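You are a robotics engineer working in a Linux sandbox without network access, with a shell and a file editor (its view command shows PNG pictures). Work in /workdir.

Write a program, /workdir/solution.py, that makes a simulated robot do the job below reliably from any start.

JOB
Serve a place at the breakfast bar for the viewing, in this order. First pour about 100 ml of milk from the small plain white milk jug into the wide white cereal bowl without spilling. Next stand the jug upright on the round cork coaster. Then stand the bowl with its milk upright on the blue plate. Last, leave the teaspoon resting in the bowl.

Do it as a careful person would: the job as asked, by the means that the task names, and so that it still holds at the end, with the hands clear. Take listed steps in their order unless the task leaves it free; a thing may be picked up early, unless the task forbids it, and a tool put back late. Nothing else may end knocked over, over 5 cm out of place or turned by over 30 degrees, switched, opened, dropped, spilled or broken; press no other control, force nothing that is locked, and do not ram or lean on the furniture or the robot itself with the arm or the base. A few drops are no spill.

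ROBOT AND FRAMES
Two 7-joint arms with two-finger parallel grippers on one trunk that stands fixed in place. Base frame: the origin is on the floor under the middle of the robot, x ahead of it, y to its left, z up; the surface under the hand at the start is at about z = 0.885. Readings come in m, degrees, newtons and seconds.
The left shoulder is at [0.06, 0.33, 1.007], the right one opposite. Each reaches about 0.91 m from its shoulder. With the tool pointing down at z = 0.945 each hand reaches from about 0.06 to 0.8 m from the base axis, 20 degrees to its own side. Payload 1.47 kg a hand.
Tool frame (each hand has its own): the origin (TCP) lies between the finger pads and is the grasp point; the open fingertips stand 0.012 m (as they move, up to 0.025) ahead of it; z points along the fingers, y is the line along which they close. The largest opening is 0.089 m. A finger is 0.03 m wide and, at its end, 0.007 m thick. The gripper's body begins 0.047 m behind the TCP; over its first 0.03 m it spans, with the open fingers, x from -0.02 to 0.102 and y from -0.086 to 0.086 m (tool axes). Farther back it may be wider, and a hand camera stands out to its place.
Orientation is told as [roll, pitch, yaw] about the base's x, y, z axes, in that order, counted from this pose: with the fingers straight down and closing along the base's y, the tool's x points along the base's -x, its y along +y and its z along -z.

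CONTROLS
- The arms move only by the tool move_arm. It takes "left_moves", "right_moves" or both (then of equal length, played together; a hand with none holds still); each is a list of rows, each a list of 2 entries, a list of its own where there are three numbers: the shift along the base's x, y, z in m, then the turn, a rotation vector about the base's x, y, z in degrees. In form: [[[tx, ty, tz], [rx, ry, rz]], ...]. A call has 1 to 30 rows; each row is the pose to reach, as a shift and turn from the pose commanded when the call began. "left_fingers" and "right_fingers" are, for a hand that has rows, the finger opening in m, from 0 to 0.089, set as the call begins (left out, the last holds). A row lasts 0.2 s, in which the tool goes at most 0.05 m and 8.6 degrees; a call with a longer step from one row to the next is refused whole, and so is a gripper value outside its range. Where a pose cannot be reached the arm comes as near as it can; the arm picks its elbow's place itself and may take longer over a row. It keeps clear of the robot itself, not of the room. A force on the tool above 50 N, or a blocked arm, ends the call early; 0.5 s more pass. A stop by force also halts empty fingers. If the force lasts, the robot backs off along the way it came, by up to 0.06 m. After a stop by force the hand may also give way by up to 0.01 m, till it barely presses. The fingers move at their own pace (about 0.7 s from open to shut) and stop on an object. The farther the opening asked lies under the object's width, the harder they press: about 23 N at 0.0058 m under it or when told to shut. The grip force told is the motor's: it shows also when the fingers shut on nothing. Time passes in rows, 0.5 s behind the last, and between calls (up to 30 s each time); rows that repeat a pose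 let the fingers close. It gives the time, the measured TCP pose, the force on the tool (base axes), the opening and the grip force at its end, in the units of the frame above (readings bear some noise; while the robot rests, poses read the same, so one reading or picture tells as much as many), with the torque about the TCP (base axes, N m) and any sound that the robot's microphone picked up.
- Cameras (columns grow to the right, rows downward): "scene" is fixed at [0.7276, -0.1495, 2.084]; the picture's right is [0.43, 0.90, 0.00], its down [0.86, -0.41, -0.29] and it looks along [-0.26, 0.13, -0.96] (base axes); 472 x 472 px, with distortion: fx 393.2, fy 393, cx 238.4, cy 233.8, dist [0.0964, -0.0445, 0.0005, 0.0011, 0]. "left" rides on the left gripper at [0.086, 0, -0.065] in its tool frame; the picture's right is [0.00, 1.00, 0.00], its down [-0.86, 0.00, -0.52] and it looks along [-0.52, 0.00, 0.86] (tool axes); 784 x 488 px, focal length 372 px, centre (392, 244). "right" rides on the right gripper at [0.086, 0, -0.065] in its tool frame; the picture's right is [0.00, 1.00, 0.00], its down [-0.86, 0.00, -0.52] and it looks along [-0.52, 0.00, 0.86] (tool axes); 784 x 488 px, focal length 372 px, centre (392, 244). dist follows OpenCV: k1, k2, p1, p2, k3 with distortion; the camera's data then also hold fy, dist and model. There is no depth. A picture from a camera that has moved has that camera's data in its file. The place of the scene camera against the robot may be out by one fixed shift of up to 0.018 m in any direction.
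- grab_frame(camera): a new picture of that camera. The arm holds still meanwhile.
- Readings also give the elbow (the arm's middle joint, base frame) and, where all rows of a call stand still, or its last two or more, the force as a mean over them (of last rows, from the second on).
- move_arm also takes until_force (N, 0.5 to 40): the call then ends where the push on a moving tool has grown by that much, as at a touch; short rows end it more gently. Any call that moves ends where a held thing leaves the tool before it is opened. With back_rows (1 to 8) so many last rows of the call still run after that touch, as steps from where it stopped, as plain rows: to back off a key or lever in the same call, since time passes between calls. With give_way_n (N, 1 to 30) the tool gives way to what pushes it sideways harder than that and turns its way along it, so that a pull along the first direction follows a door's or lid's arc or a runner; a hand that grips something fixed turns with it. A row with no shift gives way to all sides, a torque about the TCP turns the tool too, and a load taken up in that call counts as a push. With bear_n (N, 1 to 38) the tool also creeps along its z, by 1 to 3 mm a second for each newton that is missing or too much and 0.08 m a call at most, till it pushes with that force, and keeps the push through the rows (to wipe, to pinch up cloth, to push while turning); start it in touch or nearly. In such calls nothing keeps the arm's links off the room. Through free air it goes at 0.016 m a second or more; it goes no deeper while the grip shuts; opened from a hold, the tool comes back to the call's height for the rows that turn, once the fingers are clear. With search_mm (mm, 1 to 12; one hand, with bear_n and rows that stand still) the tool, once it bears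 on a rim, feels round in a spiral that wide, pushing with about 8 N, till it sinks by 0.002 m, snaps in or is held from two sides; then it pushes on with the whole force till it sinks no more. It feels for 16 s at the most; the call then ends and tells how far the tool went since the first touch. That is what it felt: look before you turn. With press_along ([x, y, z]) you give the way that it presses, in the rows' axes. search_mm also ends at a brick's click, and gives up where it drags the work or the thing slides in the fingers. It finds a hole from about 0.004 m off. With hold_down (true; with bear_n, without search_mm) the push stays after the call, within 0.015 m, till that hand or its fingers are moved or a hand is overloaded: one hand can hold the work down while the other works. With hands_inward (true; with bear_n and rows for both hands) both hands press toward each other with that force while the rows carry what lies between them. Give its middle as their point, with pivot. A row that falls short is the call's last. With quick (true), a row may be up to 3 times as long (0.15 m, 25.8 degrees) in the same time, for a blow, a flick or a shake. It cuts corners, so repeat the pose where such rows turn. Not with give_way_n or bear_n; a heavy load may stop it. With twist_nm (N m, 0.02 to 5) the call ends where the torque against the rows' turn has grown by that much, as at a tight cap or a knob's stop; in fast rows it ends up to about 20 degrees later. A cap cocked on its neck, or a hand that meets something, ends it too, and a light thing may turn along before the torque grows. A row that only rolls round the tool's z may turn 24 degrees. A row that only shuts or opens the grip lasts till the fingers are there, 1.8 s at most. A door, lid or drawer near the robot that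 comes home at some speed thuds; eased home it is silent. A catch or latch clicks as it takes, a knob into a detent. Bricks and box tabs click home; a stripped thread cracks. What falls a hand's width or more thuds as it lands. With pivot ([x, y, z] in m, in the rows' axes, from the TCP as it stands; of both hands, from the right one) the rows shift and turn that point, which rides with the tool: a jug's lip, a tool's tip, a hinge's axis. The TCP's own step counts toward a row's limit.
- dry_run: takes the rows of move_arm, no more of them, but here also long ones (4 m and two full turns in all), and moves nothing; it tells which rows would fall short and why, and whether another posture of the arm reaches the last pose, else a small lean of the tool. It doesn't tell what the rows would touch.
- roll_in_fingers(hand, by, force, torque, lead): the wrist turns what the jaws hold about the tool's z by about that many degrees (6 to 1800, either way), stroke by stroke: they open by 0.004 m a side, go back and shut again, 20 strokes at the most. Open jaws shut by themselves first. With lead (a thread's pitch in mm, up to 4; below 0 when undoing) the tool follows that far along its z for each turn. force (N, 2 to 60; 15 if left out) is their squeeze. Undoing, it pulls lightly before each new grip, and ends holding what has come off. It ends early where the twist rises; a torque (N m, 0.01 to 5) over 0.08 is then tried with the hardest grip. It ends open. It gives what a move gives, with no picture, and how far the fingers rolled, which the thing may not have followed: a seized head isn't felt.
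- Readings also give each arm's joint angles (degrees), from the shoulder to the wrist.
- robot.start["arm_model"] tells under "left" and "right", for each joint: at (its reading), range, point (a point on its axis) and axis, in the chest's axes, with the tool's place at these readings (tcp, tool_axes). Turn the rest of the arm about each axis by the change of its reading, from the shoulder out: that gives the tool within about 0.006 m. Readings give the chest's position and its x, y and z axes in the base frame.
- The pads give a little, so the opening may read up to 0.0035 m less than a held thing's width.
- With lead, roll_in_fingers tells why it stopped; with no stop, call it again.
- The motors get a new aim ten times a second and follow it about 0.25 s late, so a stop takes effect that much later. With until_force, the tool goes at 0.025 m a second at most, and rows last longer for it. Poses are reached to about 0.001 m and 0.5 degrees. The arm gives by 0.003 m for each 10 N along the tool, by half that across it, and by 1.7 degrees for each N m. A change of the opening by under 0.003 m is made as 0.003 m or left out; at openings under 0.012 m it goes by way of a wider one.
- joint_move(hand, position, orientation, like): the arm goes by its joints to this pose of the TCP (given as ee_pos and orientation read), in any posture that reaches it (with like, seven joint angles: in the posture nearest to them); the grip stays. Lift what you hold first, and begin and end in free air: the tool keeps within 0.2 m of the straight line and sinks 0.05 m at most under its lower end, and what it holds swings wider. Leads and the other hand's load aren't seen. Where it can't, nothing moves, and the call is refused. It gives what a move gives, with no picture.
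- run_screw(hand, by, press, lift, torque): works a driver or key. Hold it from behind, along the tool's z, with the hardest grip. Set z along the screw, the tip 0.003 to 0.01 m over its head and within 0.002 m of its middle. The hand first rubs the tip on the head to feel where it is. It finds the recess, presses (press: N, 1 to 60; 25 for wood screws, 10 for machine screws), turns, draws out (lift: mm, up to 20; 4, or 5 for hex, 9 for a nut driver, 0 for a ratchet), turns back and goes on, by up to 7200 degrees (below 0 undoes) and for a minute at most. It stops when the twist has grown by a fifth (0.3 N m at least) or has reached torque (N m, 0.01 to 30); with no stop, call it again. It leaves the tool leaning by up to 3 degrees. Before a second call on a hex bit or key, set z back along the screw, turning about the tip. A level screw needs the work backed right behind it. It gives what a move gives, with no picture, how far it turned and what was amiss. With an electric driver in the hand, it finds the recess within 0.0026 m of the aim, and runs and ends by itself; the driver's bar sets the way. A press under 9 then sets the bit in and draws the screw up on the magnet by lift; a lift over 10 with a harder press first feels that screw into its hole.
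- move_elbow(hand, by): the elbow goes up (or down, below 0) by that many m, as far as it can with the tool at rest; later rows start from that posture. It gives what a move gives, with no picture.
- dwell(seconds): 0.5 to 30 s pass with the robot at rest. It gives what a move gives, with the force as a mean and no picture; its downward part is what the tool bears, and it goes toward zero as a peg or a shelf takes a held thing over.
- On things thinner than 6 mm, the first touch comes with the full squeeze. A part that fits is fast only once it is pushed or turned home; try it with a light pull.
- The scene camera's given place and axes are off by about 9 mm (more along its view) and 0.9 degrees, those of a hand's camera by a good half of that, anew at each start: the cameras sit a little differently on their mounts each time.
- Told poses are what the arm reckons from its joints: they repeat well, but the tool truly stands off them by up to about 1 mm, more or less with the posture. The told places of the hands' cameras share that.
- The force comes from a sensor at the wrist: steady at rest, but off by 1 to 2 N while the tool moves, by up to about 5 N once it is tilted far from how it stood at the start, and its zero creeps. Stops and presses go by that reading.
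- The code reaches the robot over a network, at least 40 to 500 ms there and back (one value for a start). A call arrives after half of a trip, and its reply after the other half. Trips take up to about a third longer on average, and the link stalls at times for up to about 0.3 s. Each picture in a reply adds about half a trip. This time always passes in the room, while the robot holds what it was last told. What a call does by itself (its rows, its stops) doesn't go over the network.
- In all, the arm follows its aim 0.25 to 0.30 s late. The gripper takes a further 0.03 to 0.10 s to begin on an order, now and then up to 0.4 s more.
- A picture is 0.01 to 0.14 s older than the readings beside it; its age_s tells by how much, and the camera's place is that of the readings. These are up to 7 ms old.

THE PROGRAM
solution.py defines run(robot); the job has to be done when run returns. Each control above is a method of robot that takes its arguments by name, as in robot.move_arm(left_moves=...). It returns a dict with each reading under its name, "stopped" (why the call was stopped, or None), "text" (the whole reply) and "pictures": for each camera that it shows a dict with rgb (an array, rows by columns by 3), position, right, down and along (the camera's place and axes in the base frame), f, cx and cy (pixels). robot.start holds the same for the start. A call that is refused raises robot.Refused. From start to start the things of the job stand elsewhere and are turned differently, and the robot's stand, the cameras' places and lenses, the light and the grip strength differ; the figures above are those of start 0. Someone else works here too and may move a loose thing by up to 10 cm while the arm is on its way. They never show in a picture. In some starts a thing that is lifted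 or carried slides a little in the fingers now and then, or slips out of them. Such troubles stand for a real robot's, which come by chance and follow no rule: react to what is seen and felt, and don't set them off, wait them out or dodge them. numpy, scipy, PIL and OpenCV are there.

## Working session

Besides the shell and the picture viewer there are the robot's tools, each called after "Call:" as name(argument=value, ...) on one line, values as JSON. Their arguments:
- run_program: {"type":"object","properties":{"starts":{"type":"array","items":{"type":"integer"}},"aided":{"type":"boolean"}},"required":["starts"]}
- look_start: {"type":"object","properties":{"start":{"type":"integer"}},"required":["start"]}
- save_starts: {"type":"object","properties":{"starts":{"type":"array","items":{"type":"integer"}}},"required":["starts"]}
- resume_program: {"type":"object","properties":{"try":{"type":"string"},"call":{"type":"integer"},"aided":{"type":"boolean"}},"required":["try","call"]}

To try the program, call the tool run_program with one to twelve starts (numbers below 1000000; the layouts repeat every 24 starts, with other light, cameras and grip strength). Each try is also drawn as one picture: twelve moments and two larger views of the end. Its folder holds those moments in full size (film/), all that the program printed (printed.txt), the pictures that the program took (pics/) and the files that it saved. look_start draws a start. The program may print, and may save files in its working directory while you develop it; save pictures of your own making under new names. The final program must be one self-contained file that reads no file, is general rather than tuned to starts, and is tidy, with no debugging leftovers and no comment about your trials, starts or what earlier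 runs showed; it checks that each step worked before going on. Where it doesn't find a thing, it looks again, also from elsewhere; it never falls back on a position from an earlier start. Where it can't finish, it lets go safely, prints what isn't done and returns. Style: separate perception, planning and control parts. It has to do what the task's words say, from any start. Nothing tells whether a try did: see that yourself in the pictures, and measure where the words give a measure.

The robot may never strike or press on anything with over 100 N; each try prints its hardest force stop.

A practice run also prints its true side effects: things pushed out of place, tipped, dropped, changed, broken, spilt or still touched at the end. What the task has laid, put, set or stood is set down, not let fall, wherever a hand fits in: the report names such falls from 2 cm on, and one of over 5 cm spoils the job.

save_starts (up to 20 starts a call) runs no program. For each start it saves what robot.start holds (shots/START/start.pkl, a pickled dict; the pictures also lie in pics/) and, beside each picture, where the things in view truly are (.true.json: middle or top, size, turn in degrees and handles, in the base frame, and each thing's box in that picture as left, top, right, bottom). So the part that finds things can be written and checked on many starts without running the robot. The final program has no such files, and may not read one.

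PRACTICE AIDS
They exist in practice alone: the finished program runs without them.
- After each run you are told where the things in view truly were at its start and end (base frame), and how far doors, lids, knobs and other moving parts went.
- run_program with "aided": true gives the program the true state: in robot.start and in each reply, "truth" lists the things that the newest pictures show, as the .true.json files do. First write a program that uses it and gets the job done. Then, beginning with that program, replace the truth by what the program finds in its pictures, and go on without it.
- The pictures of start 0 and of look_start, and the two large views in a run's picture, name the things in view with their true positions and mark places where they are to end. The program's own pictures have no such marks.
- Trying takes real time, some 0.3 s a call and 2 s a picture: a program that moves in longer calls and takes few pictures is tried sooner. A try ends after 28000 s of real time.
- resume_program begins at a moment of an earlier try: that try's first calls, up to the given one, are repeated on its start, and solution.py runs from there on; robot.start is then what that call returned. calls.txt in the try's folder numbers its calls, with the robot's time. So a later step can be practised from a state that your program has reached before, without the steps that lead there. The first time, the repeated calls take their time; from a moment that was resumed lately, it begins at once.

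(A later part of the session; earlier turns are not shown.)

```bash
cd /workdir/dev; cat p5_control.py p6_job.py
```

```text
# =============================================================================
# Control
# =============================================================================

LOFT = 1.14  # height from which an empty hand swings freely
ROW_TIME, MOST_ROWS = 0.2, 30


class Setback(Exception):
    """Something went wrong that another attempt may mend."""


class OutOfSight(Setback):
    """A thing isn't near where it was last seen."""

    def __init__(self, name):
        super().__init__(f"the {name} isn't where it should be")
        self.name = name


class OutOfReach(Setback):
    """An arm can't take a pose."""

    def __init__(self, hand, pose):
        super().__init__(f"the {hand} arm can't reach {np.round(pose[:3, 3], 2)}")
        self.hand, self.pose = hand, pose


def eased(count):
    """Shares of a way, row by row, that start and end gently."""
    return (1 - np.cos(np.linspace(0, np.pi, count + 1)[1:])) / 2


class Arm:
    """One arm with its gripper and its camera."""

    def __init__(self, robot, hand):
        self.robot, self.hand = robot, hand
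        self.chain = Chain(robot.start, hand)
        self.reading = robot.start
        self.mount = Sighting(np.eye(4), 0.0)  # how the camera sits, and how surely that is known

    def read(self, name):
        return self.reading[f"{self.hand}_{name}"]

    @property
    def pose(self):
        rotation = Rotation.from_euler("xyz", self.read("orientation"), degrees=True)
        return pose_of(self.read("ee_pos"), rotation.as_matrix() @ TOOL_DOWN)

    @property
    def gap(self):
        return self.read("finger_gap")

    def rows(self, poses):
        now = self.pose
        turns = Rotation.from_matrix(poses[:, :3, :3] @ now[:3, :3].T).as_rotvec(degrees=True)
        return {f"{self.hand}_moves": np.stack([poses[:, :3, 3] - now[:3, 3], turns], 1).tolist()}

    def check_reach(self, poses):
        if "fall short" in self.robot.dry_run(**self.rows(poses))["text"]:
            raise OutOfReach(self.hand, poses[-1])

    def follow(self, poses, until_force=None):
        """Run through poses, one a row; tells whether the force asked for ended that early."""
        options = {"until_force": until_force} if until_force else {}
        self.reading = self.robot.move_arm(**self.rows(poses), **options)
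        stopped = self.reading["stopped"]
        if stopped and "as much as was asked" in stopped:
            return True
        if stopped:
            raise Setback(stopped)
        if np.linalg.norm(self.pose[:3, 3] - poses[-1, :3, 3]) > 0.008 or turned_by(self.pose, poses[-1]) > 4:
            raise OutOfReach(self.hand, poses[-1])
        return False

    def glide(self, *poses, speed=0.18, spin=35.0, until_force=None):
        """Go smoothly through poses; speed and spin are the peak rates a second."""
        way = self.chain.arc(self.pose, *poses)
        marks = way(np.linspace(0, 1, 17))
        length = np.linalg.norm(np.diff(marks[:, :3, 3], axis=0), axis=1).max() * 16
        angle = max(turned_by(a, b) for a, b in zip(marks, marks[1:])) * 16
        rows = max(3, np.pi / 2 * max(length / speed, angle / spin) / ROW_TIME)
        legs = int(np.ceil(rows / MOST_ROWS))
        if length > 0.1 or angle > 15:
            self.check_reach(marks[1:])
        shares = eased(int(np.ceil(rows / legs)))
        return any(self.follow(way((leg + shares) / legs), until_force) for leg in range(legs))

    def swing(self, goal):
        """Go by the joints to a pose in free air, and there take the arm's natural posture."""
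        like = np.degrees(self.chain.postures(goal[None])[0][0])
        orientation = Rotation.from_matrix(goal[:3, :3] @ TOOL_DOWN).as_euler("xyz", degrees=True)
        try:
            self.reading = self.robot.joint_move(hand=self.hand, position=goal[:3, 3].tolist(),
                                                 orientation=orientation.tolist(), like=like.tolist())
        except self.robot.Refused:
            self.glide(goal)
        else:
            if self.reading["stopped"]:
                raise Setback(self.reading["stopped"])

    def fingers(self, opening):
        if abs(opening - self.gap) > 0.002:
            self.reading = self.robot.move_arm(**{f"{self.hand}_moves": [[[0, 0, 0], [0, 0, 0]]] * 5,
                                                  f"{self.hand}_fingers": opening})

    def weight(self):
        """What the tool bears now, against a zero that creeps."""
        self.reading = self.robot.dwell(seconds=0.6)
        return -self.read("mean force")[2]

    def view(self):
        """A new view from the hand, the fingers left out of it."""
        picture = self.robot.grab_frame(camera=self.hand)["pictures"][self.hand]
        if self.gap > OPEN - 0.001:
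            self.mount = max(self.mount, calibrate_camera(View(picture), self.pose), key=lambda s: s.score)
        view = View(picture, self.mount.pose)
        for finger in finger_hulls(self.gap):
            view.hide(moved(self.pose, finger))
        return view


# =============================================================================
# The job
# =============================================================================

MILK = 100.0  # ml to pour
MILK_WEIGHT = 0.0101  # N a ml
LARGEST_TIP = 90.0  # ml to pour between two looks
CENTRED = 0.024  # how far from the middle of its base a thing may stand
LIFTING_SPEED, CARRYING_SPEED = 0.04, 0.12
ATTEMPTS = 6

Kind = namedtuple("Kind", "name outline grips")
JUG = Kind("jug", JUG_OUTLINE, jug_grips())
BOWL = Kind("bowl", BOWL_OUTLINE, bowl_grips())
SPOON = Kind("spoon", SPOON_OUTLINE, spoon_grips())


class Server:
    """Does the job step by step, with a look before and after each."""

    def __init__(self, robot):
        self.robot = robot
        self.arms = {hand: Arm(robot, hand) for hand in ("left", "right")}
        self.planner = Planner({hand: arm.chain for hand, arm in self.arms.items()})
        self.layout = None
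        self.side_steps = itertools.cycle((0.0, 0.15, -0.15))  # each survey looks from other places
        self.parked = set()
        self.load, self.hold = None, None  # the kind of thing in a hand, and how it is held
        self.entry = None  # the grip with which the fingers came to it
        self.filling = JUG_HOLDS[0]  # the most milk that the jug can have held at first
        self.poured = 0.0

    @property
    def holder(self):
        return self.arms[self.hold.hand]

    @property
    def load_pose(self):
        return self.holder.pose @ inv(self.hold.grip)

    # --- Moving an empty hand ---

    def rise(self, arm):
        if arm.pose[2, 3] < LOFT - 0.01:
            arm.glide(self.planner.raised(arm.hand, arm.pose, LOFT), speed=0.22)

    def park(self, arm):
        if arm.hand not in self.parked:
            self.rise(arm)
            arm.swing(parking_pose(arm.chain))
            self.parked.add(arm.hand)

    def travel(self, arm, goal):
        """Bring an empty, open hand to a pose from above, the other arm out of its way."""
        for other in self.arms.values():
            if other is not arm:
                self.park(other)
        self.parked.discard(arm.hand)
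        self.rise(arm)
        arm.fingers(OPEN)
        if goal[2, 3] < LOFT - 0.01:
            arm.swing(self.planner.raised(arm.hand, goal, LOFT))
            arm.glide(goal, speed=0.22)
        else:
            arm.swing(goal)

    # --- Looking ---

    def survey(self, names=tuple(FINDERS)):
        """Find things, and whatever else is on the bar; from more places while one is missing."""
        views = []
        for side_step in itertools.islice(self.side_steps, 3):
            for arm in self.arms.values():
                for pose in survey_poses(arm.chain, side_step):
                    self.travel(arm, pose)
                    views.append(arm.view())
            found = find_all(views, names)
            if len(found) < len(names):
                self.park(self.arms["right"])
                scene = View(self.robot.grab_frame(camera="scene")["pictures"]["scene"])
                found.update(find_all([scene], [name for name in names if name not in found]))
            if len(found) == len(names):
                poses = {**(self.layout.poses if self.layout else {}), **found}
                self.layout = Layout(poses, *map_bar(views, poses))
                return
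        raise Setback("can't find the " + " and the ".join(name for name in names if name not in found))

    def look(self, arm):
        """A view from a hand, with what it holds left out; notes how the jug sits in the fingers."""
        view = arm.view()
        if self.load is JUG:
            pose = find_held_jug(view, self.load_pose, arm.pose)
            if pose is not None:
                self.hold = self.hold._replace(grip=inv(pose) @ arm.pose)
        if self.load:
            view.hide(moved(self.load_pose, HULLS[self.load.name]))
        return view

    def look_from_above(self, arm, name):
        """A view of a thing's last place from high over it."""
        if self.load:
            arm.glide(self.planner.raised(arm.hand, arm.pose, arm.pose[2, 3] + 0.08), speed=LIFTING_SPEED)
        else:
            self.travel(arm, self.planner.overlook(arm.hand, self.layout.poses[name], LOFT))
        return self.look(arm)

    def spot(self, view, name):
        """Note where a view shows a thing near its last place; tells whether it does."""
        pose = find_near(view, name, self.layout.poses[name])
        if pose is not None:
            self.layout.poses[name] = pose
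        return pose is not None

    def locate(self, arm, name):
        """Find a thing from where the hand is, or else from higher up; tells whether it had stayed."""
        last = self.layout.poses[name]
        if self.spot(self.look(arm), name):
            return is_near(self.layout.poses[name], last)
        if self.spot(self.look_from_above(arm, name), name):
            return False
        raise OutOfSight(name)

    def rests_on(self, arm, name, base):
        """Whether a thing that the hand has let go of stands on the middle of its base."""
        poses, view = self.layout.poses, self.look(arm)
        if not self.spot(view, name):
            view = self.look_from_above(arm, name)
            if not self.spot(view, name):
                raise OutOfSight(name)
        view.hide(moved(poses[name], HULLS[name]), margin=2)
        self.spot(view, base)
        return apart(poses[name], poses[base]) < CENTRED

    # --- Taking, carrying and setting down ---

    def has_load(self):
        return self.holder.gap > self.hold.style.gaps[0]

    def feel_load(self):
        if not self.has_load():
            raise Setback(f"the {self.load.name} isn't in the fingers")

    def close_in(self, arm, kind, hold):
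        """Feel the last of the way to a grasp; draws back and gives False if the thing has shifted."""
        pose = self.layout.poses[kind.name]
        grasp = pose @ hold.grip
        arm.fingers(hold.style.opening)
        arm.glide(grasp @ shift(z=0.005 - NEAR_LOOK))
        for back in (NEAR_LOOK / 2, -0.006 if kind is SPOON else 0.0):  # beside the spoon, feel for the bar
            touched = arm.glide(grasp @ shift(z=-back), until_force=3.0)
            blocked = touched and np.linalg.norm((arm.pose - grasp)[:3, 3]) > 0.008
            if blocked or find_close_up(arm.view(), kind.outline, pose) is None:
                self.planner.shun(arm.hand, grasp, 2)
                arm.glide(shift(z=-0.004) @ grasp @ shift(z=-NEAR_LOOK), speed=LIFTING_SPEED)
                return False
        if touched:
            arm.glide(shift(z=0.0025) @ arm.pose)
        return True

    def pick(self, kind, hold):
        """Take a thing up; False if it stands otherwise than the hold was chosen for."""
        arm, poses = self.arms[hold.hand], self.layout.poses
        self.travel(arm, poses[kind.name] @ hold.grip @ shift(z=-FAR_LOOK))
        if not self.locate(arm, kind.name):
            return False
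        arm.glide(poses[kind.name] @ hold.grip @ shift(z=-NEAR_LOOK))
        if not (self.locate(arm, kind.name) and self.close_in(arm, kind, hold)):
            return False
        grip = inv(poses[kind.name]) @ arm.pose
        arm.fingers(0.0)
        self.load, self.hold, self.entry = kind, hold._replace(grip=grip), hold.grip
        if not hold.style.gaps[0] < arm.gap < hold.style.gaps[1]:
            self.let_go(poses[kind.name])
            return False
        arm.glide(shift(z=LIFT) @ arm.pose, speed=LIFTING_SPEED)
        self.feel_load()
        return True

    def take(self, kind, aim_for):
        """Get a thing into a hand that can do what it is wanted for; gives the poses for that."""
        for _ in range(2 * ATTEMPTS):
            aim = aim_for(self.layout)
            handling = self.planner.handling(kind, self.layout, aim, self.hold)
            if handling is None:
                raise Setback(f"no way to handle the {kind.name}")
            if self.load or self.pick(kind, handling.hold):
                if handling.stopover is None:
                    return aim.goals[handling.goal]
                self.stand_at(handling.stopover)
        raise Setback(f"can't get hold of the {kind.name}")

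    def carry(self, goal):
        """Bring the load to a pose: level, gently, and nowhere higher than it has to be."""
        arm, end = self.holder, goal @ self.hold.grip
        if apart(arm.pose, end) > 0.02 or turned_by(arm.pose, end) > 15:
            way = self.planner.low_way(self.load.name, self.layout, self.hold, arm.pose, end)
            arm.glide(*way, speed=CARRYING_SPEED)
        elif not np.allclose(end, arm.pose, atol=0.001):
            arm.glide(end, speed=LIFTING_SPEED)
        self.feel_load()

    def carry_to_view(self, goal, name, height=0.0):
        """Bring the jug, turned as it will be at a goal, to where the hand's camera sees a thing."""
        point = self.layout.poses[name][:3, 3] + (0, 0, height)
        self.carry(viewing(goal @ self.hold.grip, point) @ inv(self.hold.grip))

    def set_down(self, goal, force=3.0):
        """Lower the load from just over a pose until it stands, then let go and draw back."""
        arm = self.holder
        end = goal @ self.hold.grip
        for _ in range(4):  # a touch that comes early has to be felt twice
            before = arm.pose
            if not arm.glide(shift(z=-0.015) @ end, until_force=force):
                arm.glide(shift(z=LIFT) @ end)
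                raise Setback(f"nothing bears the {self.load.name}")
            if min(arm.pose[2, 3] - end[2, 3], before[2, 3] - arm.pose[2, 3]) < 0.004:
                break
        if self.hold.style is BY_HANDLE:
            goal = self.unhook(goal)
        self.let_go(goal)

    def stand_at(self, pose):
        self.carry(shift(z=LIFT) @ pose)
        if self.load is JUG:
            self.look(self.holder)
            self.carry(shift(z=LIFT) @ pose)
        self.set_down(pose)

    def unhook(self, pose):
        """Draw the finger out of the standing jug's handle; gives the jug's pose."""
        arm = self.holder
        arm.fingers(BY_HANDLE.opening)
        for lower in (0.003, 0.005, 0.001):
            arm.glide(pose @ self.entry, speed=LIFTING_SPEED)
            seen = find_close_up(arm.view(), JUG_OUTLINE, pose)
            pose = pose if seen is None else seen
            arm.glide(pose @ self.entry, speed=LIFTING_SPEED)
            arm.glide(shift(z=-lower) @ pose @ self.entry @ shift(z=-0.03), speed=LIFTING_SPEED)
            if find_close_up(arm.view(), JUG_OUTLINE, pose) is not None:
                break
        return pose

    def let_go(self, pose):
        """Open the fingers and draw back from the load, which is taken to lie at a pose."""
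        arm = self.holder
        arm.fingers(self.hold.style.opening)
        self.layout.poses[self.load.name] = pose
        self.load = self.hold = None
        arm.glide(arm.pose @ shift(z=-NEAR_LOOK), speed=0.1)
        arm.fingers(OPEN)
        arm.glide(self.planner.raised(arm.hand, arm.pose @ shift(z=-0.03), arm.pose[2, 3] + 0.06))

    def level_load(self):
        """Turn the load upright where it is."""
        pose = self.load_pose
        if tilt_of(pose) > 5:
            self.holder.glide(upright(pose, pose[2, 3] + 0.01) @ self.hold.grip)

    def put_aside(self):
        """Stand the load on the nearest bare place that its arm reaches."""
        self.level_load()
        pose = self.planner.resting_place(self.load.name, self.layout, self.hold, self.holder.pose)
        if pose is None:
            raise Setback(f"no place to put the {self.load.name} down")
        self.stand_at(pose)

    # --- The steps ---

    def tip(self, heading, start, end, rate):
        """Tilt the jug about its lip, over the bowl, at a mean rate a second."""
        count = int(np.clip(abs(end - start) / rate / ROW_TIME, 6, MOST_ROWS))
        poses = np.array([pouring(self.layout.poses["bowl"], heading, start + (end - start) * share)
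                          for share in eased(count)]) @ self.hold.grip
        if end > start:
            self.holder.check_reach(poses)
        self.holder.follow(poses)
        self.feel_load()

    def pour_down_to(self, heading, rest):
        """Tip the jug till it holds no more than a rest, and back; gives the ml by which it grew lighter."""
        brim, tilt = tilt_for(self.filling - self.poured), tilt_for(rest)
        self.carry(pouring(self.layout.poses["bowl"], heading, 0))
        before = self.holder.weight()
        self.tip(heading, 0, brim, 18)
        self.tip(heading, brim, tilt, 6)
        self.robot.dwell(seconds=2.0)
        self.tip(heading, tilt, 0, 18)
        return (before - self.holder.weight()) / MILK_WEIGHT

    def fill_bowl(self, start):
        """Tip the jug further each time and measure in between; False if the bowl has shifted."""
        rest = min(self.filling + 25, JUG_HOLDS[0]) - self.poured  # each grip holds the jug a little otherwise
        while True:
            self.carry_to_view(start, "bowl", 0.03)
            last, view = self.layout.poses["bowl"], self.look(self.holder)
            if not self.spot(view, "bowl"):
                self.locate(self.holder, "bowl")
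                return False
            self.poured = milk_in(view, self.layout.poses["bowl"]) or self.poured
            if self.poured > MILK - (15 if rest <= JUG_HOLDS[-1] else 7):
                return True
            if not is_near(self.layout.poses["bowl"], last):
                return False
            if rest <= JUG_HOLDS[-1]:
                raise Setback(f"the jug gives no more than {self.poured:.0f} ml")
            self.filling = rest + self.poured
            rest -= min(MILK - self.poured, LARGEST_TIP)
            self.poured += max(self.pour_down_to(heading_of(start), rest), 0)

    def pour(self):
        if not any(self.fill_bowl(self.take(JUG, aim_to_pour)[0]) for _ in range(ATTEMPTS)):
            raise Setback(f"the bowl holds {self.poured:.0f} ml")

    def stand_on(self, kind, base, aim_for):
        """Stand a thing on the middle of a base."""
        for _ in range(ATTEMPTS):
            goal, above = self.take(kind, aim_for)
            arm, planned = self.holder, self.layout.poses[base]
            if kind is JUG:
                self.carry_to_view(above, base)
            else:
                self.carry(above)
            if self.locate(arm, base):
                self.stand_at(shift(*(self.layout.poses[base] - planned)[:2, 3]) @ goal)
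                if self.rests_on(arm, kind.name, base):
                    return
        raise Setback(f"the {kind.name} isn't on the {base}")

    def stand_jug(self):
        self.stand_on(JUG, "coaster", aim_at_coaster)

    def stand_bowl(self):
        self.stand_on(BOWL, "plate", aim_at_plate)

    def leave_spoon(self):
        for _ in range(ATTEMPTS):
            resting, above = self.take(SPOON, aim_into_bowl)
            arm, planned = self.holder, self.layout.poses["bowl"]
            self.carry(above)
            if not self.locate(arm, "bowl"):
                continue
            resting = shift(*(self.layout.poses["bowl"] - planned)[:2, 3]) @ resting
            arm.glide(shift(z=0.04) @ resting @ self.hold.grip)
            self.feel_load()
            self.set_down(resting, force=1.5)
            view = self.look_from_above(arm, "bowl")
            if self.spot(view, "bowl") and streak_in(view, self.layout.poses["bowl"]) > 0.1:
                return
            raise OutOfSight("spoon")
        raise Setback("the bowl doesn't stay in its place")

    def withdraw(self):
        """Put down what is still held, and take both hands clear."""
        if self.load:
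            self.put_aside()
        for arm in self.arms.values():
            self.park(arm)

    # --- Setbacks ---

    def recover(self, setback):
        """Come to a state from which a step can begin anew."""
        if isinstance(setback, OutOfReach):
            self.planner.shun(setback.hand, setback.pose, 10)
        if self.load:
            self.holder.weight()
            if self.has_load():
                self.level_load()
            else:
                self.let_go(upright(self.load_pose, BAR))
        if isinstance(setback, OutOfSight):
            if self.load:
                self.put_aside()
            self.survey([setback.name])

    def attempt(self, step):
        """Try a step until it has worked; tells whether it has."""
        setback = None
        for _ in range(ATTEMPTS):
            try:
                if setback:
                    self.recover(setback)
                step()
                return True
            except (Setback, self.robot.Refused) as error:
                setback = error
                print(f"Setback: {error}")
        return False


def run(robot):
    server = Server(robot)
    steps = [("find the things on the bar", server.survey),
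             ("pour the milk into the bowl", server.pour),
             ("stand the jug on the coaster", server.stand_jug),
             ("stand the bowl on the plate", server.stand_bowl),
             ("leave the spoon in the bowl", server.leave_spoon)]
    while steps and server.attempt(steps[0][1]):
        steps.pop(0)
    if not server.attempt(server.withdraw):
        print("Not done: take the hands clear")
    for text, _ in steps:
        print(f"Not done: {text}")
    if not steps:
        print(f"Done, with about {server.poured:.0f} ml of milk in the bowl")
```

```bash
cd /workdir/dev; cat p2_find.py
```

```text
def calibrate_camera(view, tool):
    """How the hand's camera truly sits, from where its open fingers show."""
    shape = carried(inv(view.camera) @ tool, FINGER_OUTLINE)
    side, depth = np.linspace(-0.011, 0.011, 23), np.linspace(-0.02, 0.02, 17)
    poses = view.camera @ np.array([shift(*step) for step in box(side, side, depth)])
    soft = cv2.GaussianBlur(view.light, (0, 0), 2.5) * 0.1
    start = poses[edge_score(view, soft, shape, poses).argmax()]
    fit = fit_outline(view, view.light, shape, start, [0.004] * 3 + [0.3] * 3, (8, 5, 3, 2, 2))
    return Sighting(inv(fit.pose) @ view.camera, fit.score)


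def best_of(sightings):
    return max(sightings, key=lambda sighting: sighting.score, default=Sighting(None, 0.0))


def find_disc(view, last, half, shape, tinted):
    """Likely places of a round thing on the bar that differs in colour from what lies about it."""
    radius, height, sign = np.hypot(*shape.points[0, :2]), BAR + shape.points[0, 2], shape.signs[0]
    plan = Plan(view, last[:2, 3], half + radius, height, 0.003)
    inside = plan.mean_under(tinted(plan.warmth), plan.band(0.8 * radius, radius - 0.003), 0.15)
    outside = plan.mean_under(tinted(plan.warmth), plan.band(radius + 0.006, radius + 0.02), 0.15)
    tint = np.maximum(inside - outside, 0)
    found = []
    for index in plan.peaks(plan.roundness(plan.warmth, radius, sign) * tint, 2, radius):
        pose = standing(plan.xy[index], BAR)
        near = view.coarsened(pose[:3, 3], 0.001)
        fit = fit_outline(near, near.warmth, shape, pose, [0.005, 0.005, 0, 0, 0, 0], (5, 3), 0.4)
        found.append(Sighting(fit.pose, fit.score * np.sqrt(tint[index])))
    return found


def find_coaster(view, last, half):
    return best_of(find_disc(view, last, half, COASTER_OUTLINE, lambda warmth: warmth > 0.3))


def find_plate(view, last, half):
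    return best_of(find_disc(view, last, half, PLATE_OUTLINE, lambda warmth: warmth < -0.12))


def fit_white(view, shape, poses, play, gain=1.0):
    """The best of some poses of a white thing, pulled onto its edges."""
    near = view.coarsened(moved(poses[0], shape.points).mean(axis=0))
    pose = poses[edge_score(near, gain * near.light, shape, poses, least=1).argmax()]
    fit = fit_outline(near, gain * near.light, shape, pose, play, (3, 2, 1.5), 0.75)
    inside = near.pixels(moved(fit.pose, shape.points[shape.signs > 0] * (0.85, 0.85, 1)))[None]
    white = ((near.sample(near.light, inside) > -1.0) & (np.abs(near.sample(near.warmth, inside) - 0.08) < 0.25))
    return Sighting(fit.pose, fit.score * min(np.mean(white | ~near.shows(inside)) / 0.6, 1) ** 2)


def rim_places(view, last, half, radius, height, count):
    """Places about which a light rim lies round a darker hollow; and the last place."""
    plan = Plan(view, last[:2, 3], half + radius, last[2, 3] + height, 0.0015)
    white = (plan.light > -1.0) & (np.abs(plan.warmth - 0.08) < 0.25)
    score = plan.roundness(plan.light, radius, 1) * plan.mean_under(white, plan.band(0.7 * radius, radius), 0.2) ** 2
    return [last[:2, 3]] + [plan.xy[index] for index in plan.peaks(score, count, 0.005)]


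def find_bowl(view, last, half):
    steps = np.linspace(-0.003, 0.003, 7)
    trials = np.array([shift(*step) for step in box(steps, steps, [0])])
    return best_of([fit_white(view, BOWL_OUTLINE, standing(place, last[2, 3]) @ trials, [0.003, 0.003, 0.0005, 0, 0, 0])
                    for place in rim_places(view, last, half, BOWL_RIM - 1.5 * BOWL_WALL, BOWL_HEIGHT, 3)])


def find_jug(view, last, half):
    steps = np.linspace(-0.002, 0.002, 5)
    trials = np.array([standing(xy, 0, heading) for xy in box(steps, steps, [0]) for heading in range(0, 360, 8)])
    return best_of([fit_white(view, JUG_OUTLINE, standing(place, last[2, 3], heading_of(last)) @ trials, [0.003, 0.003, 0.0005, 0, 0, 5], 0.5)
                    for place in rim_places(view, last, half, JUG_RIM - JUG_WALL, JUG_HEIGHT, 5)])


def spoon_matches(plan, headings):
    """For each heading and place, how nearly sharp edges on the smooth bar have the spoon's shape."""
    sharp = plan.drawn(np.clip(np.hypot(*slopes(plan.view.light)) / 0.04 - 0.7, 0, 1))
    rough = np.maximum(sharp, np.clip(-plan.light / 0.3 - 1.2, 0, 1))
    sharp = cv2.dilate(sharp, np.ones((3, 3), np.uint8))
    x, y = plan.offsets(0.09)
    scores = []
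    for heading in np.radians(headings):
        along, across = np.cos(heading) * x + np.sin(heading) * y, np.cos(heading) * y - np.sin(heading) * x
        head = (np.hypot((along - 0.046) / 0.023, across / 0.0145) - 1) * 0.0145
        stem = np.hypot(np.maximum(np.abs(along + 0.022) - 0.044, 0), across) - 0.003
        beside = np.minimum(head, stem)
        parts = [plan.mean_under(sharp, part, 0.3)
                 for part in (stem < 0, (head < 0.002) & (across > 0.009), (head < 0.002) & (across < -0.009))]
        around = (beside > 0.007) * (beside < 0.018) * (1 + 8 * (np.abs(across) < 0.005))
        scores.append(np.min(parts, axis=0) - 1.5 * plan.mean_under(rough, around, 0.3))
    return np.nan_to_num(np.array(scores), nan=-2)


def fit_spoon(view, rough):
    trials = np.array([standing(xy, 0, heading) for heading in range(-6, 7, 2)
                       for xy in box(np.linspace(-0.009, 0.009, 7), np.linspace(-0.0045, 0.0045, 7), [0])])
    near = view.coarsened(rough[:3, 3], 0.001)
    dim = 0.3 * near.light
    pose = rough @ trials[edge_score(near, dim, SPOON_OUTLINE, rough @ trials, least=1).argmax()]
    return fit_outline(near, dim, SPOON_OUTLINE, pose, [0.003, 0.003, 0, 0, 0, 3], (2.5, 1.5), 0.8)


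def find_spoon(view, last, half):
    plan = Plan(view.coarsened(last[:3, 3], 0.001), last[:2, 3], half + 0.09, BAR + SPOON_HEIGHT, 0.003)
    headings = np.arange(0, 360, 8)
    matches = spoon_matches(plan, headings)
    best = matches.max(axis=0)
    roughs = [standing(plan.xy[index], BAR, headings[matches[(..., *index)].argmax()])
              for index in plan.peaks(best, 3, 0.05)]
    found = []
    for rough in [standing(last[:2, 3], BAR, heading_of(last))] + roughs:
        fit = fit_spoon(view, rough)
        near = np.linalg.norm(plan.xy - fit.pose[:2, 3], axis=2) < 0.008
        alike = np.abs(wrapped(headings - heading_of(fit.pose))) < 8
        found.append(Sighting(fit.pose, fit.score * matches[alike][:, near].max(initial=0)))
    return best_of(found)


# How a thing is found, and the least scores to trust: anywhere, and near its last place.
Finder = namedtuple("Finder", "find anywhere nearby")
FINDERS = {"jug": Finder(find_jug, 0.66, 0.6), "bowl": Finder(find_bowl, 0.58, 0.36),
           "coaster": Finder(find_coaster, 0.75, 0.45), "plate": Finder(find_plate, 0.7, 0.4),
           "spoon": Finder(find_spoon, 0.53, 0.43)}


def find_near(view, name, last):
    """The pose of a thing near its last one, or None."""
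    sighting = FINDERS[name].find(view, last, SEARCH)
    return sighting.pose if sighting.score > FINDERS[name].nearby else None


def find_close_up(view, shape, pose):
    """A thing's pose, in a view so close that only a part of it shows; None if it has shifted."""
    near = view.coarsened(moved(pose, shape.points).mean(axis=0), 0.001)
    fit = fit_outline(near, 0.4 * near.light, shape, pose, [0.003, 0.003, 0, 0, 0, 3], (4, 2.5, 1.5), 0.25)
    return fit.pose if fit.score > 0.42 else None


def find_held_jug(view, last, tool):
    """The pose of the jug in the fingers, where it may have swung, sagged or slid; or None."""
    near = view.coarsened(moved(last, JUG_OUTLINE.points).mean(axis=0), 0.001)
    dim, pinch = 0.4 * near.light, pose_of(tool[:3, 3], last[:3, :3])
    swings = np.array([tool @ turn("y", angle) @ inv(tool) for angle in range(-24, 25, 4)])
    sags = np.array([pinch @ shift(0, y, z) @ turn("y", angle) @ inv(pinch)
                     for angle, y, z in box(range(-15, 19, 3), (-0.004, 0, 0.004), (0, -0.004, -0.008))])
    poses = (swings[:, None] @ sags @ last).reshape(-1, 4, 4)
    scores = edge_score(near, dim, JUG_OUTLINE, poses, (-1, 1), 0.45)
    starts = [last, *poses[np.argsort(-scores)[:4]]]
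    best = best_of(fit_outline(near, dim, carried(inv(pinch) @ last, JUG_OUTLINE), start @ inv(last) @ pinch,
                               [0.002, 0.003, 0.003, 4, 4, 3], (3, 2, 1.5), 0.45) for start in starts)
    return best.pose @ inv(pinch) @ last if best.score > 0.55 else None


def find_all(views, names):
    """The best pose that any of the views gives for each of some things, where it can be trusted."""
    found = {}
    for name in names:
        best = best_of(FINDERS[name].find(view, standing(WORKPLACE, BAR), WORKPLACE_HALF) for view in views)
        if best.score > FINDERS[name].anywhere:
            found[name] = best.pose
    return found


def milk_edge(view, bowl):
    """The level in the bowl at which a creamy disc ends, and how clearly that shows."""
    levels = np.arange(0.0115, 0.046, 0.00025)
    discs = np.array([shift(z=level) @ np.diag([radius, radius, 1, 1])
                      for level, radius in zip(levels, np.interp(levels, BOWL_LEVELS, BOWL_RADII))])
    cream = cv2.GaussianBlur(view.warmth + 0.3 * view.light, (0, 0), 1.0) * 0.5
    circle, steps = outline(ring(1, 0, 90), sign=-1), np.linspace(-0.003, 0.003, 9)
    scores = np.max([edge_score(view, cream, circle, bowl @ shift(*step) @ discs)
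                     for step in box(steps, steps, [0])], axis=0)
    return levels[scores.argmax()], scores.max()


def milk_in(view, bowl):
    """Millilitres in the bowl, or None if no milk shows."""
    level, score = milk_edge(view, bowl)
    return np.interp(level, BOWL_LEVELS, BOWL_HOLDS) if score > 0.4 else None


def streak_in(view, bowl):
    """The contrast of a thin thing, dark or bright, that crosses the bowl's inside toward its rim."""
    near = view.coarsened(bowl[:3, 3] + (0, 0, BOWL_HEIGHT), 0.001)
    pixels = near.pixels(np.array([moved(bowl, ring(radius, BOWL_HEIGHT, 400))
                                   for radius in np.linspace(0.04, 0.066, 14)]))
    light, seen = near.sample(near.light, pixels), near.shows(pixels)
    before, after = (light - np.roll(light, step, axis=1) for step in (8, -8))
    streak = np.maximum(np.minimum(before, after), -np.maximum(before, after))
    return np.median((streak * seen).max(axis=1))


def disc(radius, cell):
    size = 2 * round(radius / cell) + 1
    return cv2.getStructuringElement(cv2.MORPH_ELLIPSE, (size, size))


def bar_masks(views, xy, cell):
    """At places on the bar: whether only edges show there, and whether the plain bar does."""
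    points = np.dstack([xy, np.full(xy.shape[:2], BAR)])
    edged, empty, plain = np.zeros((3, *xy.shape[:2]), bool)
    for view in views:
        pixels = view.pixels(points)
        slope = np.hypot(*slopes(cv2.GaussianBlur(view.light, (0, 0), 1.2)))
        slope = view.sample(cv2.dilate(slope, np.ones((5, 5), np.uint8)), pixels)
        smooth = view.shows(pixels) & (slope < 0.03)
        _, labels, sizes, _ = cv2.connectedComponentsWithStats(smooth.astype(np.uint8), connectivity=4)
        wide = smooth & (sizes[labels, cv2.CC_STAT_AREA] * cell ** 2 > 0.04)
        edged |= view.shows(pixels) & (slope > 0.05)
        empty |= wide
        plain |= wide & (view.sample(view.light, pixels) > -0.3)
    return edged & ~empty & (xy[..., 0] > ROBOT_FRONT), plain


def map_bar(views, poses):
    """Where other things stand, as posts (x, y, radius, top), and places where the bar is bare."""
    cell = 0.005
    steps = np.arange(-WORKPLACE_HALF, WORKPLACE_HALF, cell)
    xy = np.stack(np.meshgrid(steps, steps), -1) + WORKPLACE
    edged, plain = bar_masks(views, xy, cell)
    for name, pose in poses.items():
        for x, radius, _ in POSTS[name]:
            edged &= np.linalg.norm(xy - (pose @ shift(x))[:2, 3], axis=2) > radius + 0.015
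    solid = edged.astype(np.uint8)
    for operation, radius in ((cv2.MORPH_CLOSE, 0.03), (cv2.MORPH_OPEN, 0.03), (cv2.MORPH_CLOSE, 0.1)):
        solid = cv2.morphologyEx(solid, operation, disc(radius, cell))
    for contour in cv2.findContours(solid, cv2.RETR_EXTERNAL, cv2.CHAIN_APPROX_SIMPLE)[0]:
        cv2.fillConvexPoly(solid, cv2.convexHull(contour), 1)
    inward = cell * cv2.distanceTransform(solid, cv2.DIST_L2, 3)
    tops = BAR + np.minimum(0.06 + 1.5 * inward, CLUTTER_HEIGHT)
    clutter = np.dstack([xy, np.full(solid.shape, 0.028), tops])[::8, ::8][solid[::8, ::8] > 0]
    bare = cv2.erode((plain & (solid == 0)).astype(np.uint8), disc(LOAD_RADIUS, cell))
    return clutter, xy[::4, ::4][bare[::4, ::4] > 0]
```

```bash
cd /workdir/dev; cat w_dev.py t_plan.py
```

```text
# ---- development wrapper ----
import pickle as _pk, time as _time
np.set_printoptions(precision=4, suppress=True, linewidth=170)
_NAMES = {"jug": "milk jug", "bowl": "cereal bowl", "coaster": "coaster", "plate": "side plate", "spoon": "teaspoon"}
_S = {"truth": {}, "n": 0, "log": [], "clock": 0, "calls": 0}
_run = run
import builtins as _b
_DETAIL = []
def print(*a, **k):
    line = " ".join(str(x) for x in a); _DETAIL.append(line)
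    if line.startswith(("Setback", "Not done", "Done", "clock")): _b.print(line[:200])


class _Proxy:
    def __init__(s, r):
        s._r = r; s.start = r.start; s.Refused = r.Refused
    def __getattr__(s, k):
        f = getattr(s._r, k)
        def g(**a):
            _S["calls"] += 1
            try:
                r = f(**a)
            except s.Refused as e:
                print("   REFUSED", k, str(e)[:300]); raise
            _S["clock"] = r.get("clock", _S["clock"])
            if k == "grab_frame":
                _S["n"] += 1
                _S["truth"] = {t["name"]: t for t in r.get("truth", []) if "size" in t}
            if k == "dry_run" and "fall short" in r["text"]:
                print("   DRY", r["text"][:400])
            if r.get("stopped") and "as much as was asked" not in r["stopped"]:
                print("   STOPPED", r["stopped"][:300])
            for l in r["text"].split("\n"):
                if "sound" in l or "heard" in l: print("   ", _S["clock"], l[:200])
            return r
        return g


def _true_pose(name, t):
    if name == "jug":
        return standing(t["centre"], t["foot_top_z"][0], t["yaw"] + 180) @ shift(0.0175)
    return standing(t["centre"], BAR if name in ("plate", "coaster") else t["foot_top_z"][0], t["yaw"] if name == "spoon" else 0)


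_vinit = View.__init__
def _v(self, picture, correction=np.eye(4)):
    _vinit(self, picture, correction); self.n = _S["n"]; self.truth = _S["truth"]; self.corr = correction
View.__init__ = _v


def _rec(kind, view, *args, out=None):
    _S["log"].append(dict(kind=kind, n=view.n, corr=view.corr, clear=cv2.imencode(".png", view.clear)[1], args=args, truth=view.truth, out=out))


def _fmt(p):
    return f"({p[0,3]:.4f},{p[1,3]:.4f},{p[2,3]:.3f}) h{heading_of(p):.0f}"


def _wrap_finder(name, F):
    def g(view, last, half):
        t = view.truth.get(_NAMES[name]); T = _true_pose(name, t) if t else None
        if USE_TRUTH:
            r = Sighting(T, 1.0) if t and np.abs(T[:2, 3] - last[:2, 3]).max() < half else Sighting(None, 0.0)
        else:
            r = F.find(view, last, half)
        _rec(name, view, np.array(last), half, out=tuple(r))
        ok = r.score > (F.nearby if half < 0.5 else F.anywhere)
        if half < 0.5 or ok:
            print(f"   [{_S['calls']}] pic{view.n} {name}:", "" if ok else "MISS", f"{_fmt(r.pose)} s{r.score:.2f} d{apart(r.pose,last)*1000:.0f}" if r.pose is not None else None,
                  f"err {((r.pose-T)[:3,3]*1000).round(1)} {wrapped(heading_of(r.pose)-heading_of(T)):.0f}" if r.pose is not None and t and not USE_TRUTH else "")
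            if half < 0.5 and (not ok or apart(r.pose, last) > 0.02): _NOTES.append(f"{name}@{view.n}:" + (f"moved{apart(r.pose,last)*1000:.0f}" if ok else f"miss{r.score:.2f}"))
        return r
    return F._replace(find=g)


_NOTES = []
for _k in FINDERS:
    FINDERS[_k] = _wrap_finder(_k, FINDERS[_k])

def _scored(f0, *a):
    global fit_outline
    g0 = fit_outline; box_ = []
    def f(*a): box_.append(g0(*a)); return box_[-1]
    fit_outline = f
    r = f0(*a); fit_outline = g0
    return r, max(b.score for b in box_)
_sa = find_close_up
def find_close_up(view, shape, pose):
    name = {id(JUG_OUTLINE): "jug", id(BOWL_OUTLINE): "bowl", id(SPOON_OUTLINE): "spoon"}[id(shape)]
    r, sc = _scored(_sa, view, shape, pose); t = view.truth.get(_NAMES[name]); T = _true_pose(name, t) if t else None
    _rec("close", view, name, pose, out=(r, sc))
    print(f"   [{_S['calls']}] pic{view.n} close {name} {sc:.2f}", f"d{apart(r,pose)*1000:.1f}" if r is not None else "MISS",
          f"true-exp {((inv(pose)@T)[:3,3]*1000).round(1)} {wrapped(heading_of(T)-heading_of(pose)):.0f} tilt {t['tilt']}" if t else "")
    if sc < 0.55: _NOTES.append(f"close-{name}@{view.n}:{sc:.2f}")
    if USE_TRUTH and t: return T if apart(T, pose) < 0.006 else None
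    return r
_fh = find_held_jug
def find_held_jug(view, last, tool):
    r, sc = _scored(_fh, view, last, tool); t = view.truth.get("milk jug")
    _rec("held", view, last, tool, out=(r, sc))
    d = Rotation.from_matrix((inv(last) @ r)[:3, :3]).as_rotvec(degrees=True) if r is not None else None
    print(f"   [{_S['calls']}] pic{view.n} in hand s{sc:.2f}", "MISS" if r is None else f"turn {d.round(0)} tilt {tilt_of(r):.0f}", f"true {t['tilt']}" if t else "")
    if r is None or np.linalg.norm(d) > 4: _NOTES.append(f"held@{view.n}:" + (f"miss{sc:.2f}" if r is None else f"turn{np.linalg.norm(d):.0f}"))
    return None if USE_TRUTH else r
_edge = milk_edge
def milk_edge(view, bowl):
    _S["edge"] = _edge(view, bowl); return _S["edge"]
_milk = milk_in
def milk_in(view, bowl):
    v = _milk(view, bowl); _rec("milk", view, bowl, out=v); print(f"   pic{view.n} MILK {v}", np.array(_S["edge"])); _NOTES.append(f"ml{v or 0:.0f}/{_S['edge'][1]:.2f}"); return v
_feel = Server.feel_load
def _fl(self):
    g = _S.get("gap"); _feel(self); _S["gap"] = (self.load.name, self.holder.gap)
    if g and g[0] == self.load.name and abs(g[1] - self.holder.gap) > 0.0005:
        print(f"   [{_S['calls']}] GAP {g} -> {self.holder.gap}"); _NOTES.append(f"gap-{g[0]}{g[1]*1000:.1f}>{self.holder.gap*1000:.1f}")
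Server.feel_load = _fl
_look = Server.look
def _lk(self, arm):
    v = _look(self, arm)
    t = self.load and v.truth.get(_NAMES[self.load.name])
    if t: print(f"   pic{v.n} held {self.load.name} tilt {t['tilt']}/{tilt_of(self.load_pose):.0f} off {((_true_pose(self.load.name, t) - self.load_pose)[:3,3]*1000).round(0)} gap {arm.gap}")
    return v
Server.look = _lk
_sp = streak_in
def streak_in(view, bowl):
    r = _sp(view, bowl); _rec("inbowl", view, bowl, out=r); print(f"   pic{view.n} spoon in bowl", r); _NOTES.append(f"streak{r:.2f}"); return r
_pdt = Server.pour_down_to
def _pd(self, heading, rest):
    r = _pdt(self, heading, rest); print(f"   [{_S['calls']}] TIP to rest {rest:.0f} weighed {r:.0f}"); _NOTES.append(f"w{r:.0f}"); return r
Server.pour_down_to = _pd
_map = map_bar
def map_bar(views, poses):
    r = _map(views, poses); _S["log"].append(dict(kind="map", ns=[v.n for v in views], poses=dict(poses))); print("   map", len(r[0]), len(r[1])); return r

_handling = Planner.handling
def _h(self, kind, layout, aim, held=None):
    p = _handling(self, kind, layout, aim, held)
    if p:
        z = p.hold.grip[:3, 2]
        print(f"[{_S['calls']}] t={_S['clock']:.0f} PLAN {kind.name} {p.hold.hand} pitch {-np.degrees(np.arcsin(z[2])):.0f} skew {bearing(z):.0f}",
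              "stop " + _fmt(p.stopover) if p.stopover is not None else "goal " + _fmt(aim.goals[p.goal][0]))
    return p
Planner.handling = _h

_fingers = Arm.fingers
def _f(self, opening):
    _S.pop("gap", None)
    if opening == 0: _S["w0"] = self.weight() if WEIGH else 0
    _fingers(self, opening)
    if opening == 0: print(f"   [{_S['calls']}] shut gap {self.gap:.4f} force {self.read('finger_force')} F {self.read('force')} z {self.pose[2,3]:.4f}")
Arm.fingers = _f
_pick = Server.pick
def _p(self, kind, hold):
    r = _pick(self, kind, hold)
    if r and WEIGH: print(f"   WEIGHT up {kind.name} {self.holder.weight() - _S['w0']:.2f} gap {self.holder.gap}")
    return r
Server.pick = _p
_sd = Server.set_down
def _s(self, goal, force=3.0):
    arm = self.holder; name = self.load.name; w = arm.weight() if WEIGH else 0; _S["end"] = goal @ self.hold.grip; _S["w1"] = w
    _sd(self, goal, force)
Server.set_down = _s
_lg = Server.let_go
def _l(self, pose):
    arm = self.holder; kind = self.load
    if "end" in _S: print(f"   [{_S['calls']}] release {kind.name} dz {(arm.pose[2,3]-_S['end'][2,3])*1000:.1f} gap {arm.gap}")
    if WEIGH and "end" in _S:
        arm.fingers(self.hold.style.opening); print(f"   WEIGHT down {kind.name} {_S['w1'] - arm.weight():.2f}")
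    _S.pop("end", None); _lg(self, pose)
Server.let_go = _l
_carry = Planner.low_way
def _c(self, name, layout, hold, start, goal):
    w = _carry(self, name, layout, hold, start, goal); P = (np.array(w) @ inv(hold.grip))[:, :3, 3]
    print(f"   [{_S['calls']}] way {np.linalg.norm(np.diff(P,axis=0),axis=1).sum():.2f}/{apart(start,goal):.2f} foot mm", ((P[::3,2]-BAR)*1000).round().astype(int)); return w
Planner.low_way = _c


_follow = Arm.follow
def _fo(self, poses, until_force=None):
    a = self.read("joint angles"); p0 = self.pose
    try: return _follow(self, poses, until_force)
    finally: _S["log"].append(dict(kind="move", hand=self.hand, call=_S["calls"], a=a, b=self.read("joint angles"), p0=p0, poses=poses, p1=self.pose))
Arm.follow = _fo
_swing = Arm.swing
def _sw(self, goal):
    a = self.read("joint angles"); like = np.degrees(self.chain.postures(goal[None])[0][0])
    try: return _swing(self, goal)
    finally: _S["log"].append(dict(kind="swing", hand=self.hand, call=_S["calls"], a=a, b=self.read("joint angles"), like=like, p1=self.pose))
Arm.swing = _sw


def _dump(self):
    self.take(BOWL, aim_at_plate); arm = self.holder
    arm.glide(shift(z=0.09) @ arm.pose); P = self.load_pose; g = self.hold.grip; a = bearing(g[:3, 3])
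    best = None
    for sign in (1, -1):
        poses = [P @ turn("z", a) @ shift(0, 0, 0.05) @ turn("x", sign * t) @ shift(0, 0, -0.05) @ turn("z", -a) @ g for t in np.linspace(0, 85, 31)[1:]]
        try:
            arm.check_reach(np.array(poses)); back = arm.pose
            arm.follow(np.array(poses)); self.robot.dwell(seconds=6); arm.follow(np.array(poses[::-1])); break
        except Setback as e: print("Setback", e)
    raise SystemExit
if DUMP: Server.stand_bowl = _dump


def run(robot):
    t0 = _time.process_time()
    try:
        if SURVEY_ONLY: Server(_Proxy(robot)).survey()
        else: _run(_Proxy(robot))
    except SystemExit: pass
    finally:
        _pk.dump(_S["log"], open("log.pkl", "wb"))
        _b.print(" ".join(_NOTES)[:700])
        print(f"clock {_S['clock']} calls {_S['calls']} pics {_S['n']} cpu {_time.process_time()-t0:.0f}")
        open("detail.txt", "w").write("\n".join(_DETAIL) + "\n")
from ds import *
from t_hand import truth
from multiprocessing import Pool
Kind=namedtuple('Kind','name grips')
K={'jug':Kind('jug',jug_grips()),'bowl':Kind('bowl',bowl_grips()),'spoon':Kind('spoon',spoon_grips())}
SLID=os.environ.get('SLID'); JIT=int(os.environ.get('JIT',0))
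def true_layout(s):
    T=truth(s); j=T['milk jug']
    P={'jug':standing(j['centre'],BAR,j['yaw']+180)@shift(.0175),'bowl':standing(T['cereal bowl']['centre'],BAR),'coaster':standing(T['coaster']['centre'],BAR),'plate':standing(T['side plate']['centre'],BAR),'spoon':standing(T['teaspoon']['centre'],BAR,T['teaspoon']['yaw'])}
    if JIT:
        rng=np.random.default_rng(JIT*100+s); n=['jug','jug','bowl','coaster','spoon'][rng.integers(5)]; a=rng.uniform(0,7); P[n]=shift(.08*np.cos(a),.08*np.sin(a))@P[n]@turn('z',rng.uniform(-30,30))
    F=standing(T['side plate']['centre'],0,T['side plate']['yaw']+90)
    cl=[(*moved(F,np.array([[.31+x,.34+y,0]]))[0,:2],.028,BAR+min(.14,.06+1.5*min(.12-abs(x),.18-abs(y)))) for x in np.linspace(-.11,.11,6) for y in np.linspace(-.17,.17,9)]
    return Layout(P,np.array(cl),box(np.arange(.2,1,.02),np.arange(-.6,.8,.02),[0])[:,:2])
def desc(p):
    if p.hold is None: return 'NONE'
    g=p.hold.grip; z=g[:3,2]
    return f"{p.hold.hand[0]}(p{-np.degrees(np.arcsin(z[2])):.0f},{bearing(z):.0f})c{p.cost:.1f}"+(f"stop({p.stopover[0,3]:.2f},{p.stopover[1,3]:.2f},{heading_of(p.stopover):.0f})" if p.stopover is not None else "")
def chain_of(R,L,name,aimf,held=None,at=None,ways=None):
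    o=''
    for _ in range(4):
        aim=aimf(L); here=at if held else L.poses[name]; p=Planner(R,L,K[name]).handling(aim,here,held); o+=desc(p)
        if p.hold is None: return o,None,None
        h=p.hold; r=R[h.hand]; a=at if held else shift(z=h.style.lift)@here
        b=shift(z=h.style.lift)@p.stopover if p.stopover is not None else p.goal[0] if aim.target is None else viewing(p.goal[0]@h.grip,aim.target)@inv(h.grip)
        rest=p.goal@h.grip if p.stopover is None else (p.stopover@h.grip)[None]
        w=np.array(r.low_way(name,L,h,a@h.grip,b@h.grip,rest)); F=(w@inv(h.grip))[:,:3,3]
        st,J=r.course(h.joints,np.r_[w,rest][None],L.posts(name),L.clutter)
        d=np.linalg.norm(np.diff(F,axis=0),axis=1); o+=f"[{d.sum():.2f} s{st[0]:.1f}] "; ways.append(F)
        if p.stopover is None:
            if not aim.afterwards: L.poses[name]=p.goal[-1]
            h=h._replace(joints=J[0,len(w)-1],cost=0.0)
            if SLID and aim.afterwards:
                t=b@h.grip; pin=shift(*h.grip[:3,3]); z=h.grip[:3,2]
                g=pitched(pin@turn('y',-18)@turn('x',np.sign(z[1])*np.degrees(np.arcsin(-z[2])))@inv(pin)@h.grip,LEAST_PITCH); h=h._replace(grip=g); b=t@inv(g)
            return o,h,b
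        L.poses[name]=p.stopover; held=None
    return o+'LOOP',None,None
def one(s):
    d=pickle.load(open(f'../shots/{s}/start.pkl','rb')); C={h:Chain(d,h) for h in('left','right')}
    R={'left':Reach(C['left'],C['right'].shoulder),'right':Reach(C['right'],C['left'].shoulder)}; L=true_layout(s); t0=time.time(); W=[]
    im=np.full((260,330,3),255,np.uint8); px=lambda p:(int(190-p[1]*250),int(280-p[0]*250))
    for x,y,r,t in L.all_posts(None): cv2.circle(im,px((x,y)),int(r*250),(120,120,120),1)
    cv2.putText(im,str(s),(2,14),0,.5,(0,0,0),1)
    a,h,at=chain_of(R,L,'jug',aim_to_pour,ways=W); b=chain_of(R,L,'jug',aim_at_coaster,h,at,W)[0]; c=chain_of(R,L,'bowl',aim_at_plate,ways=W)[0]; e=chain_of(R,L,'spoon',aim_into_bowl,ways=W)[0]
    for F in W:
        for p,q in zip(F,F[1:]): z=q[2]-BAR; cv2.line(im,px(p),px(q),(0,160,0) if z<.035 else (0,170,255) if z<.06 else (0,0,255),2)
    print(s,a,'|CO',b,'|B',c,'|S',e,f'{time.time()-t0:.0f}s',flush=True); return im
if __name__=='__main__':
    with Pool(2) as p: sheet(p.map(one,[int(x) for x in sys.argv[2:]] or range(24),1),sys.argv[1],5,1.0)
```

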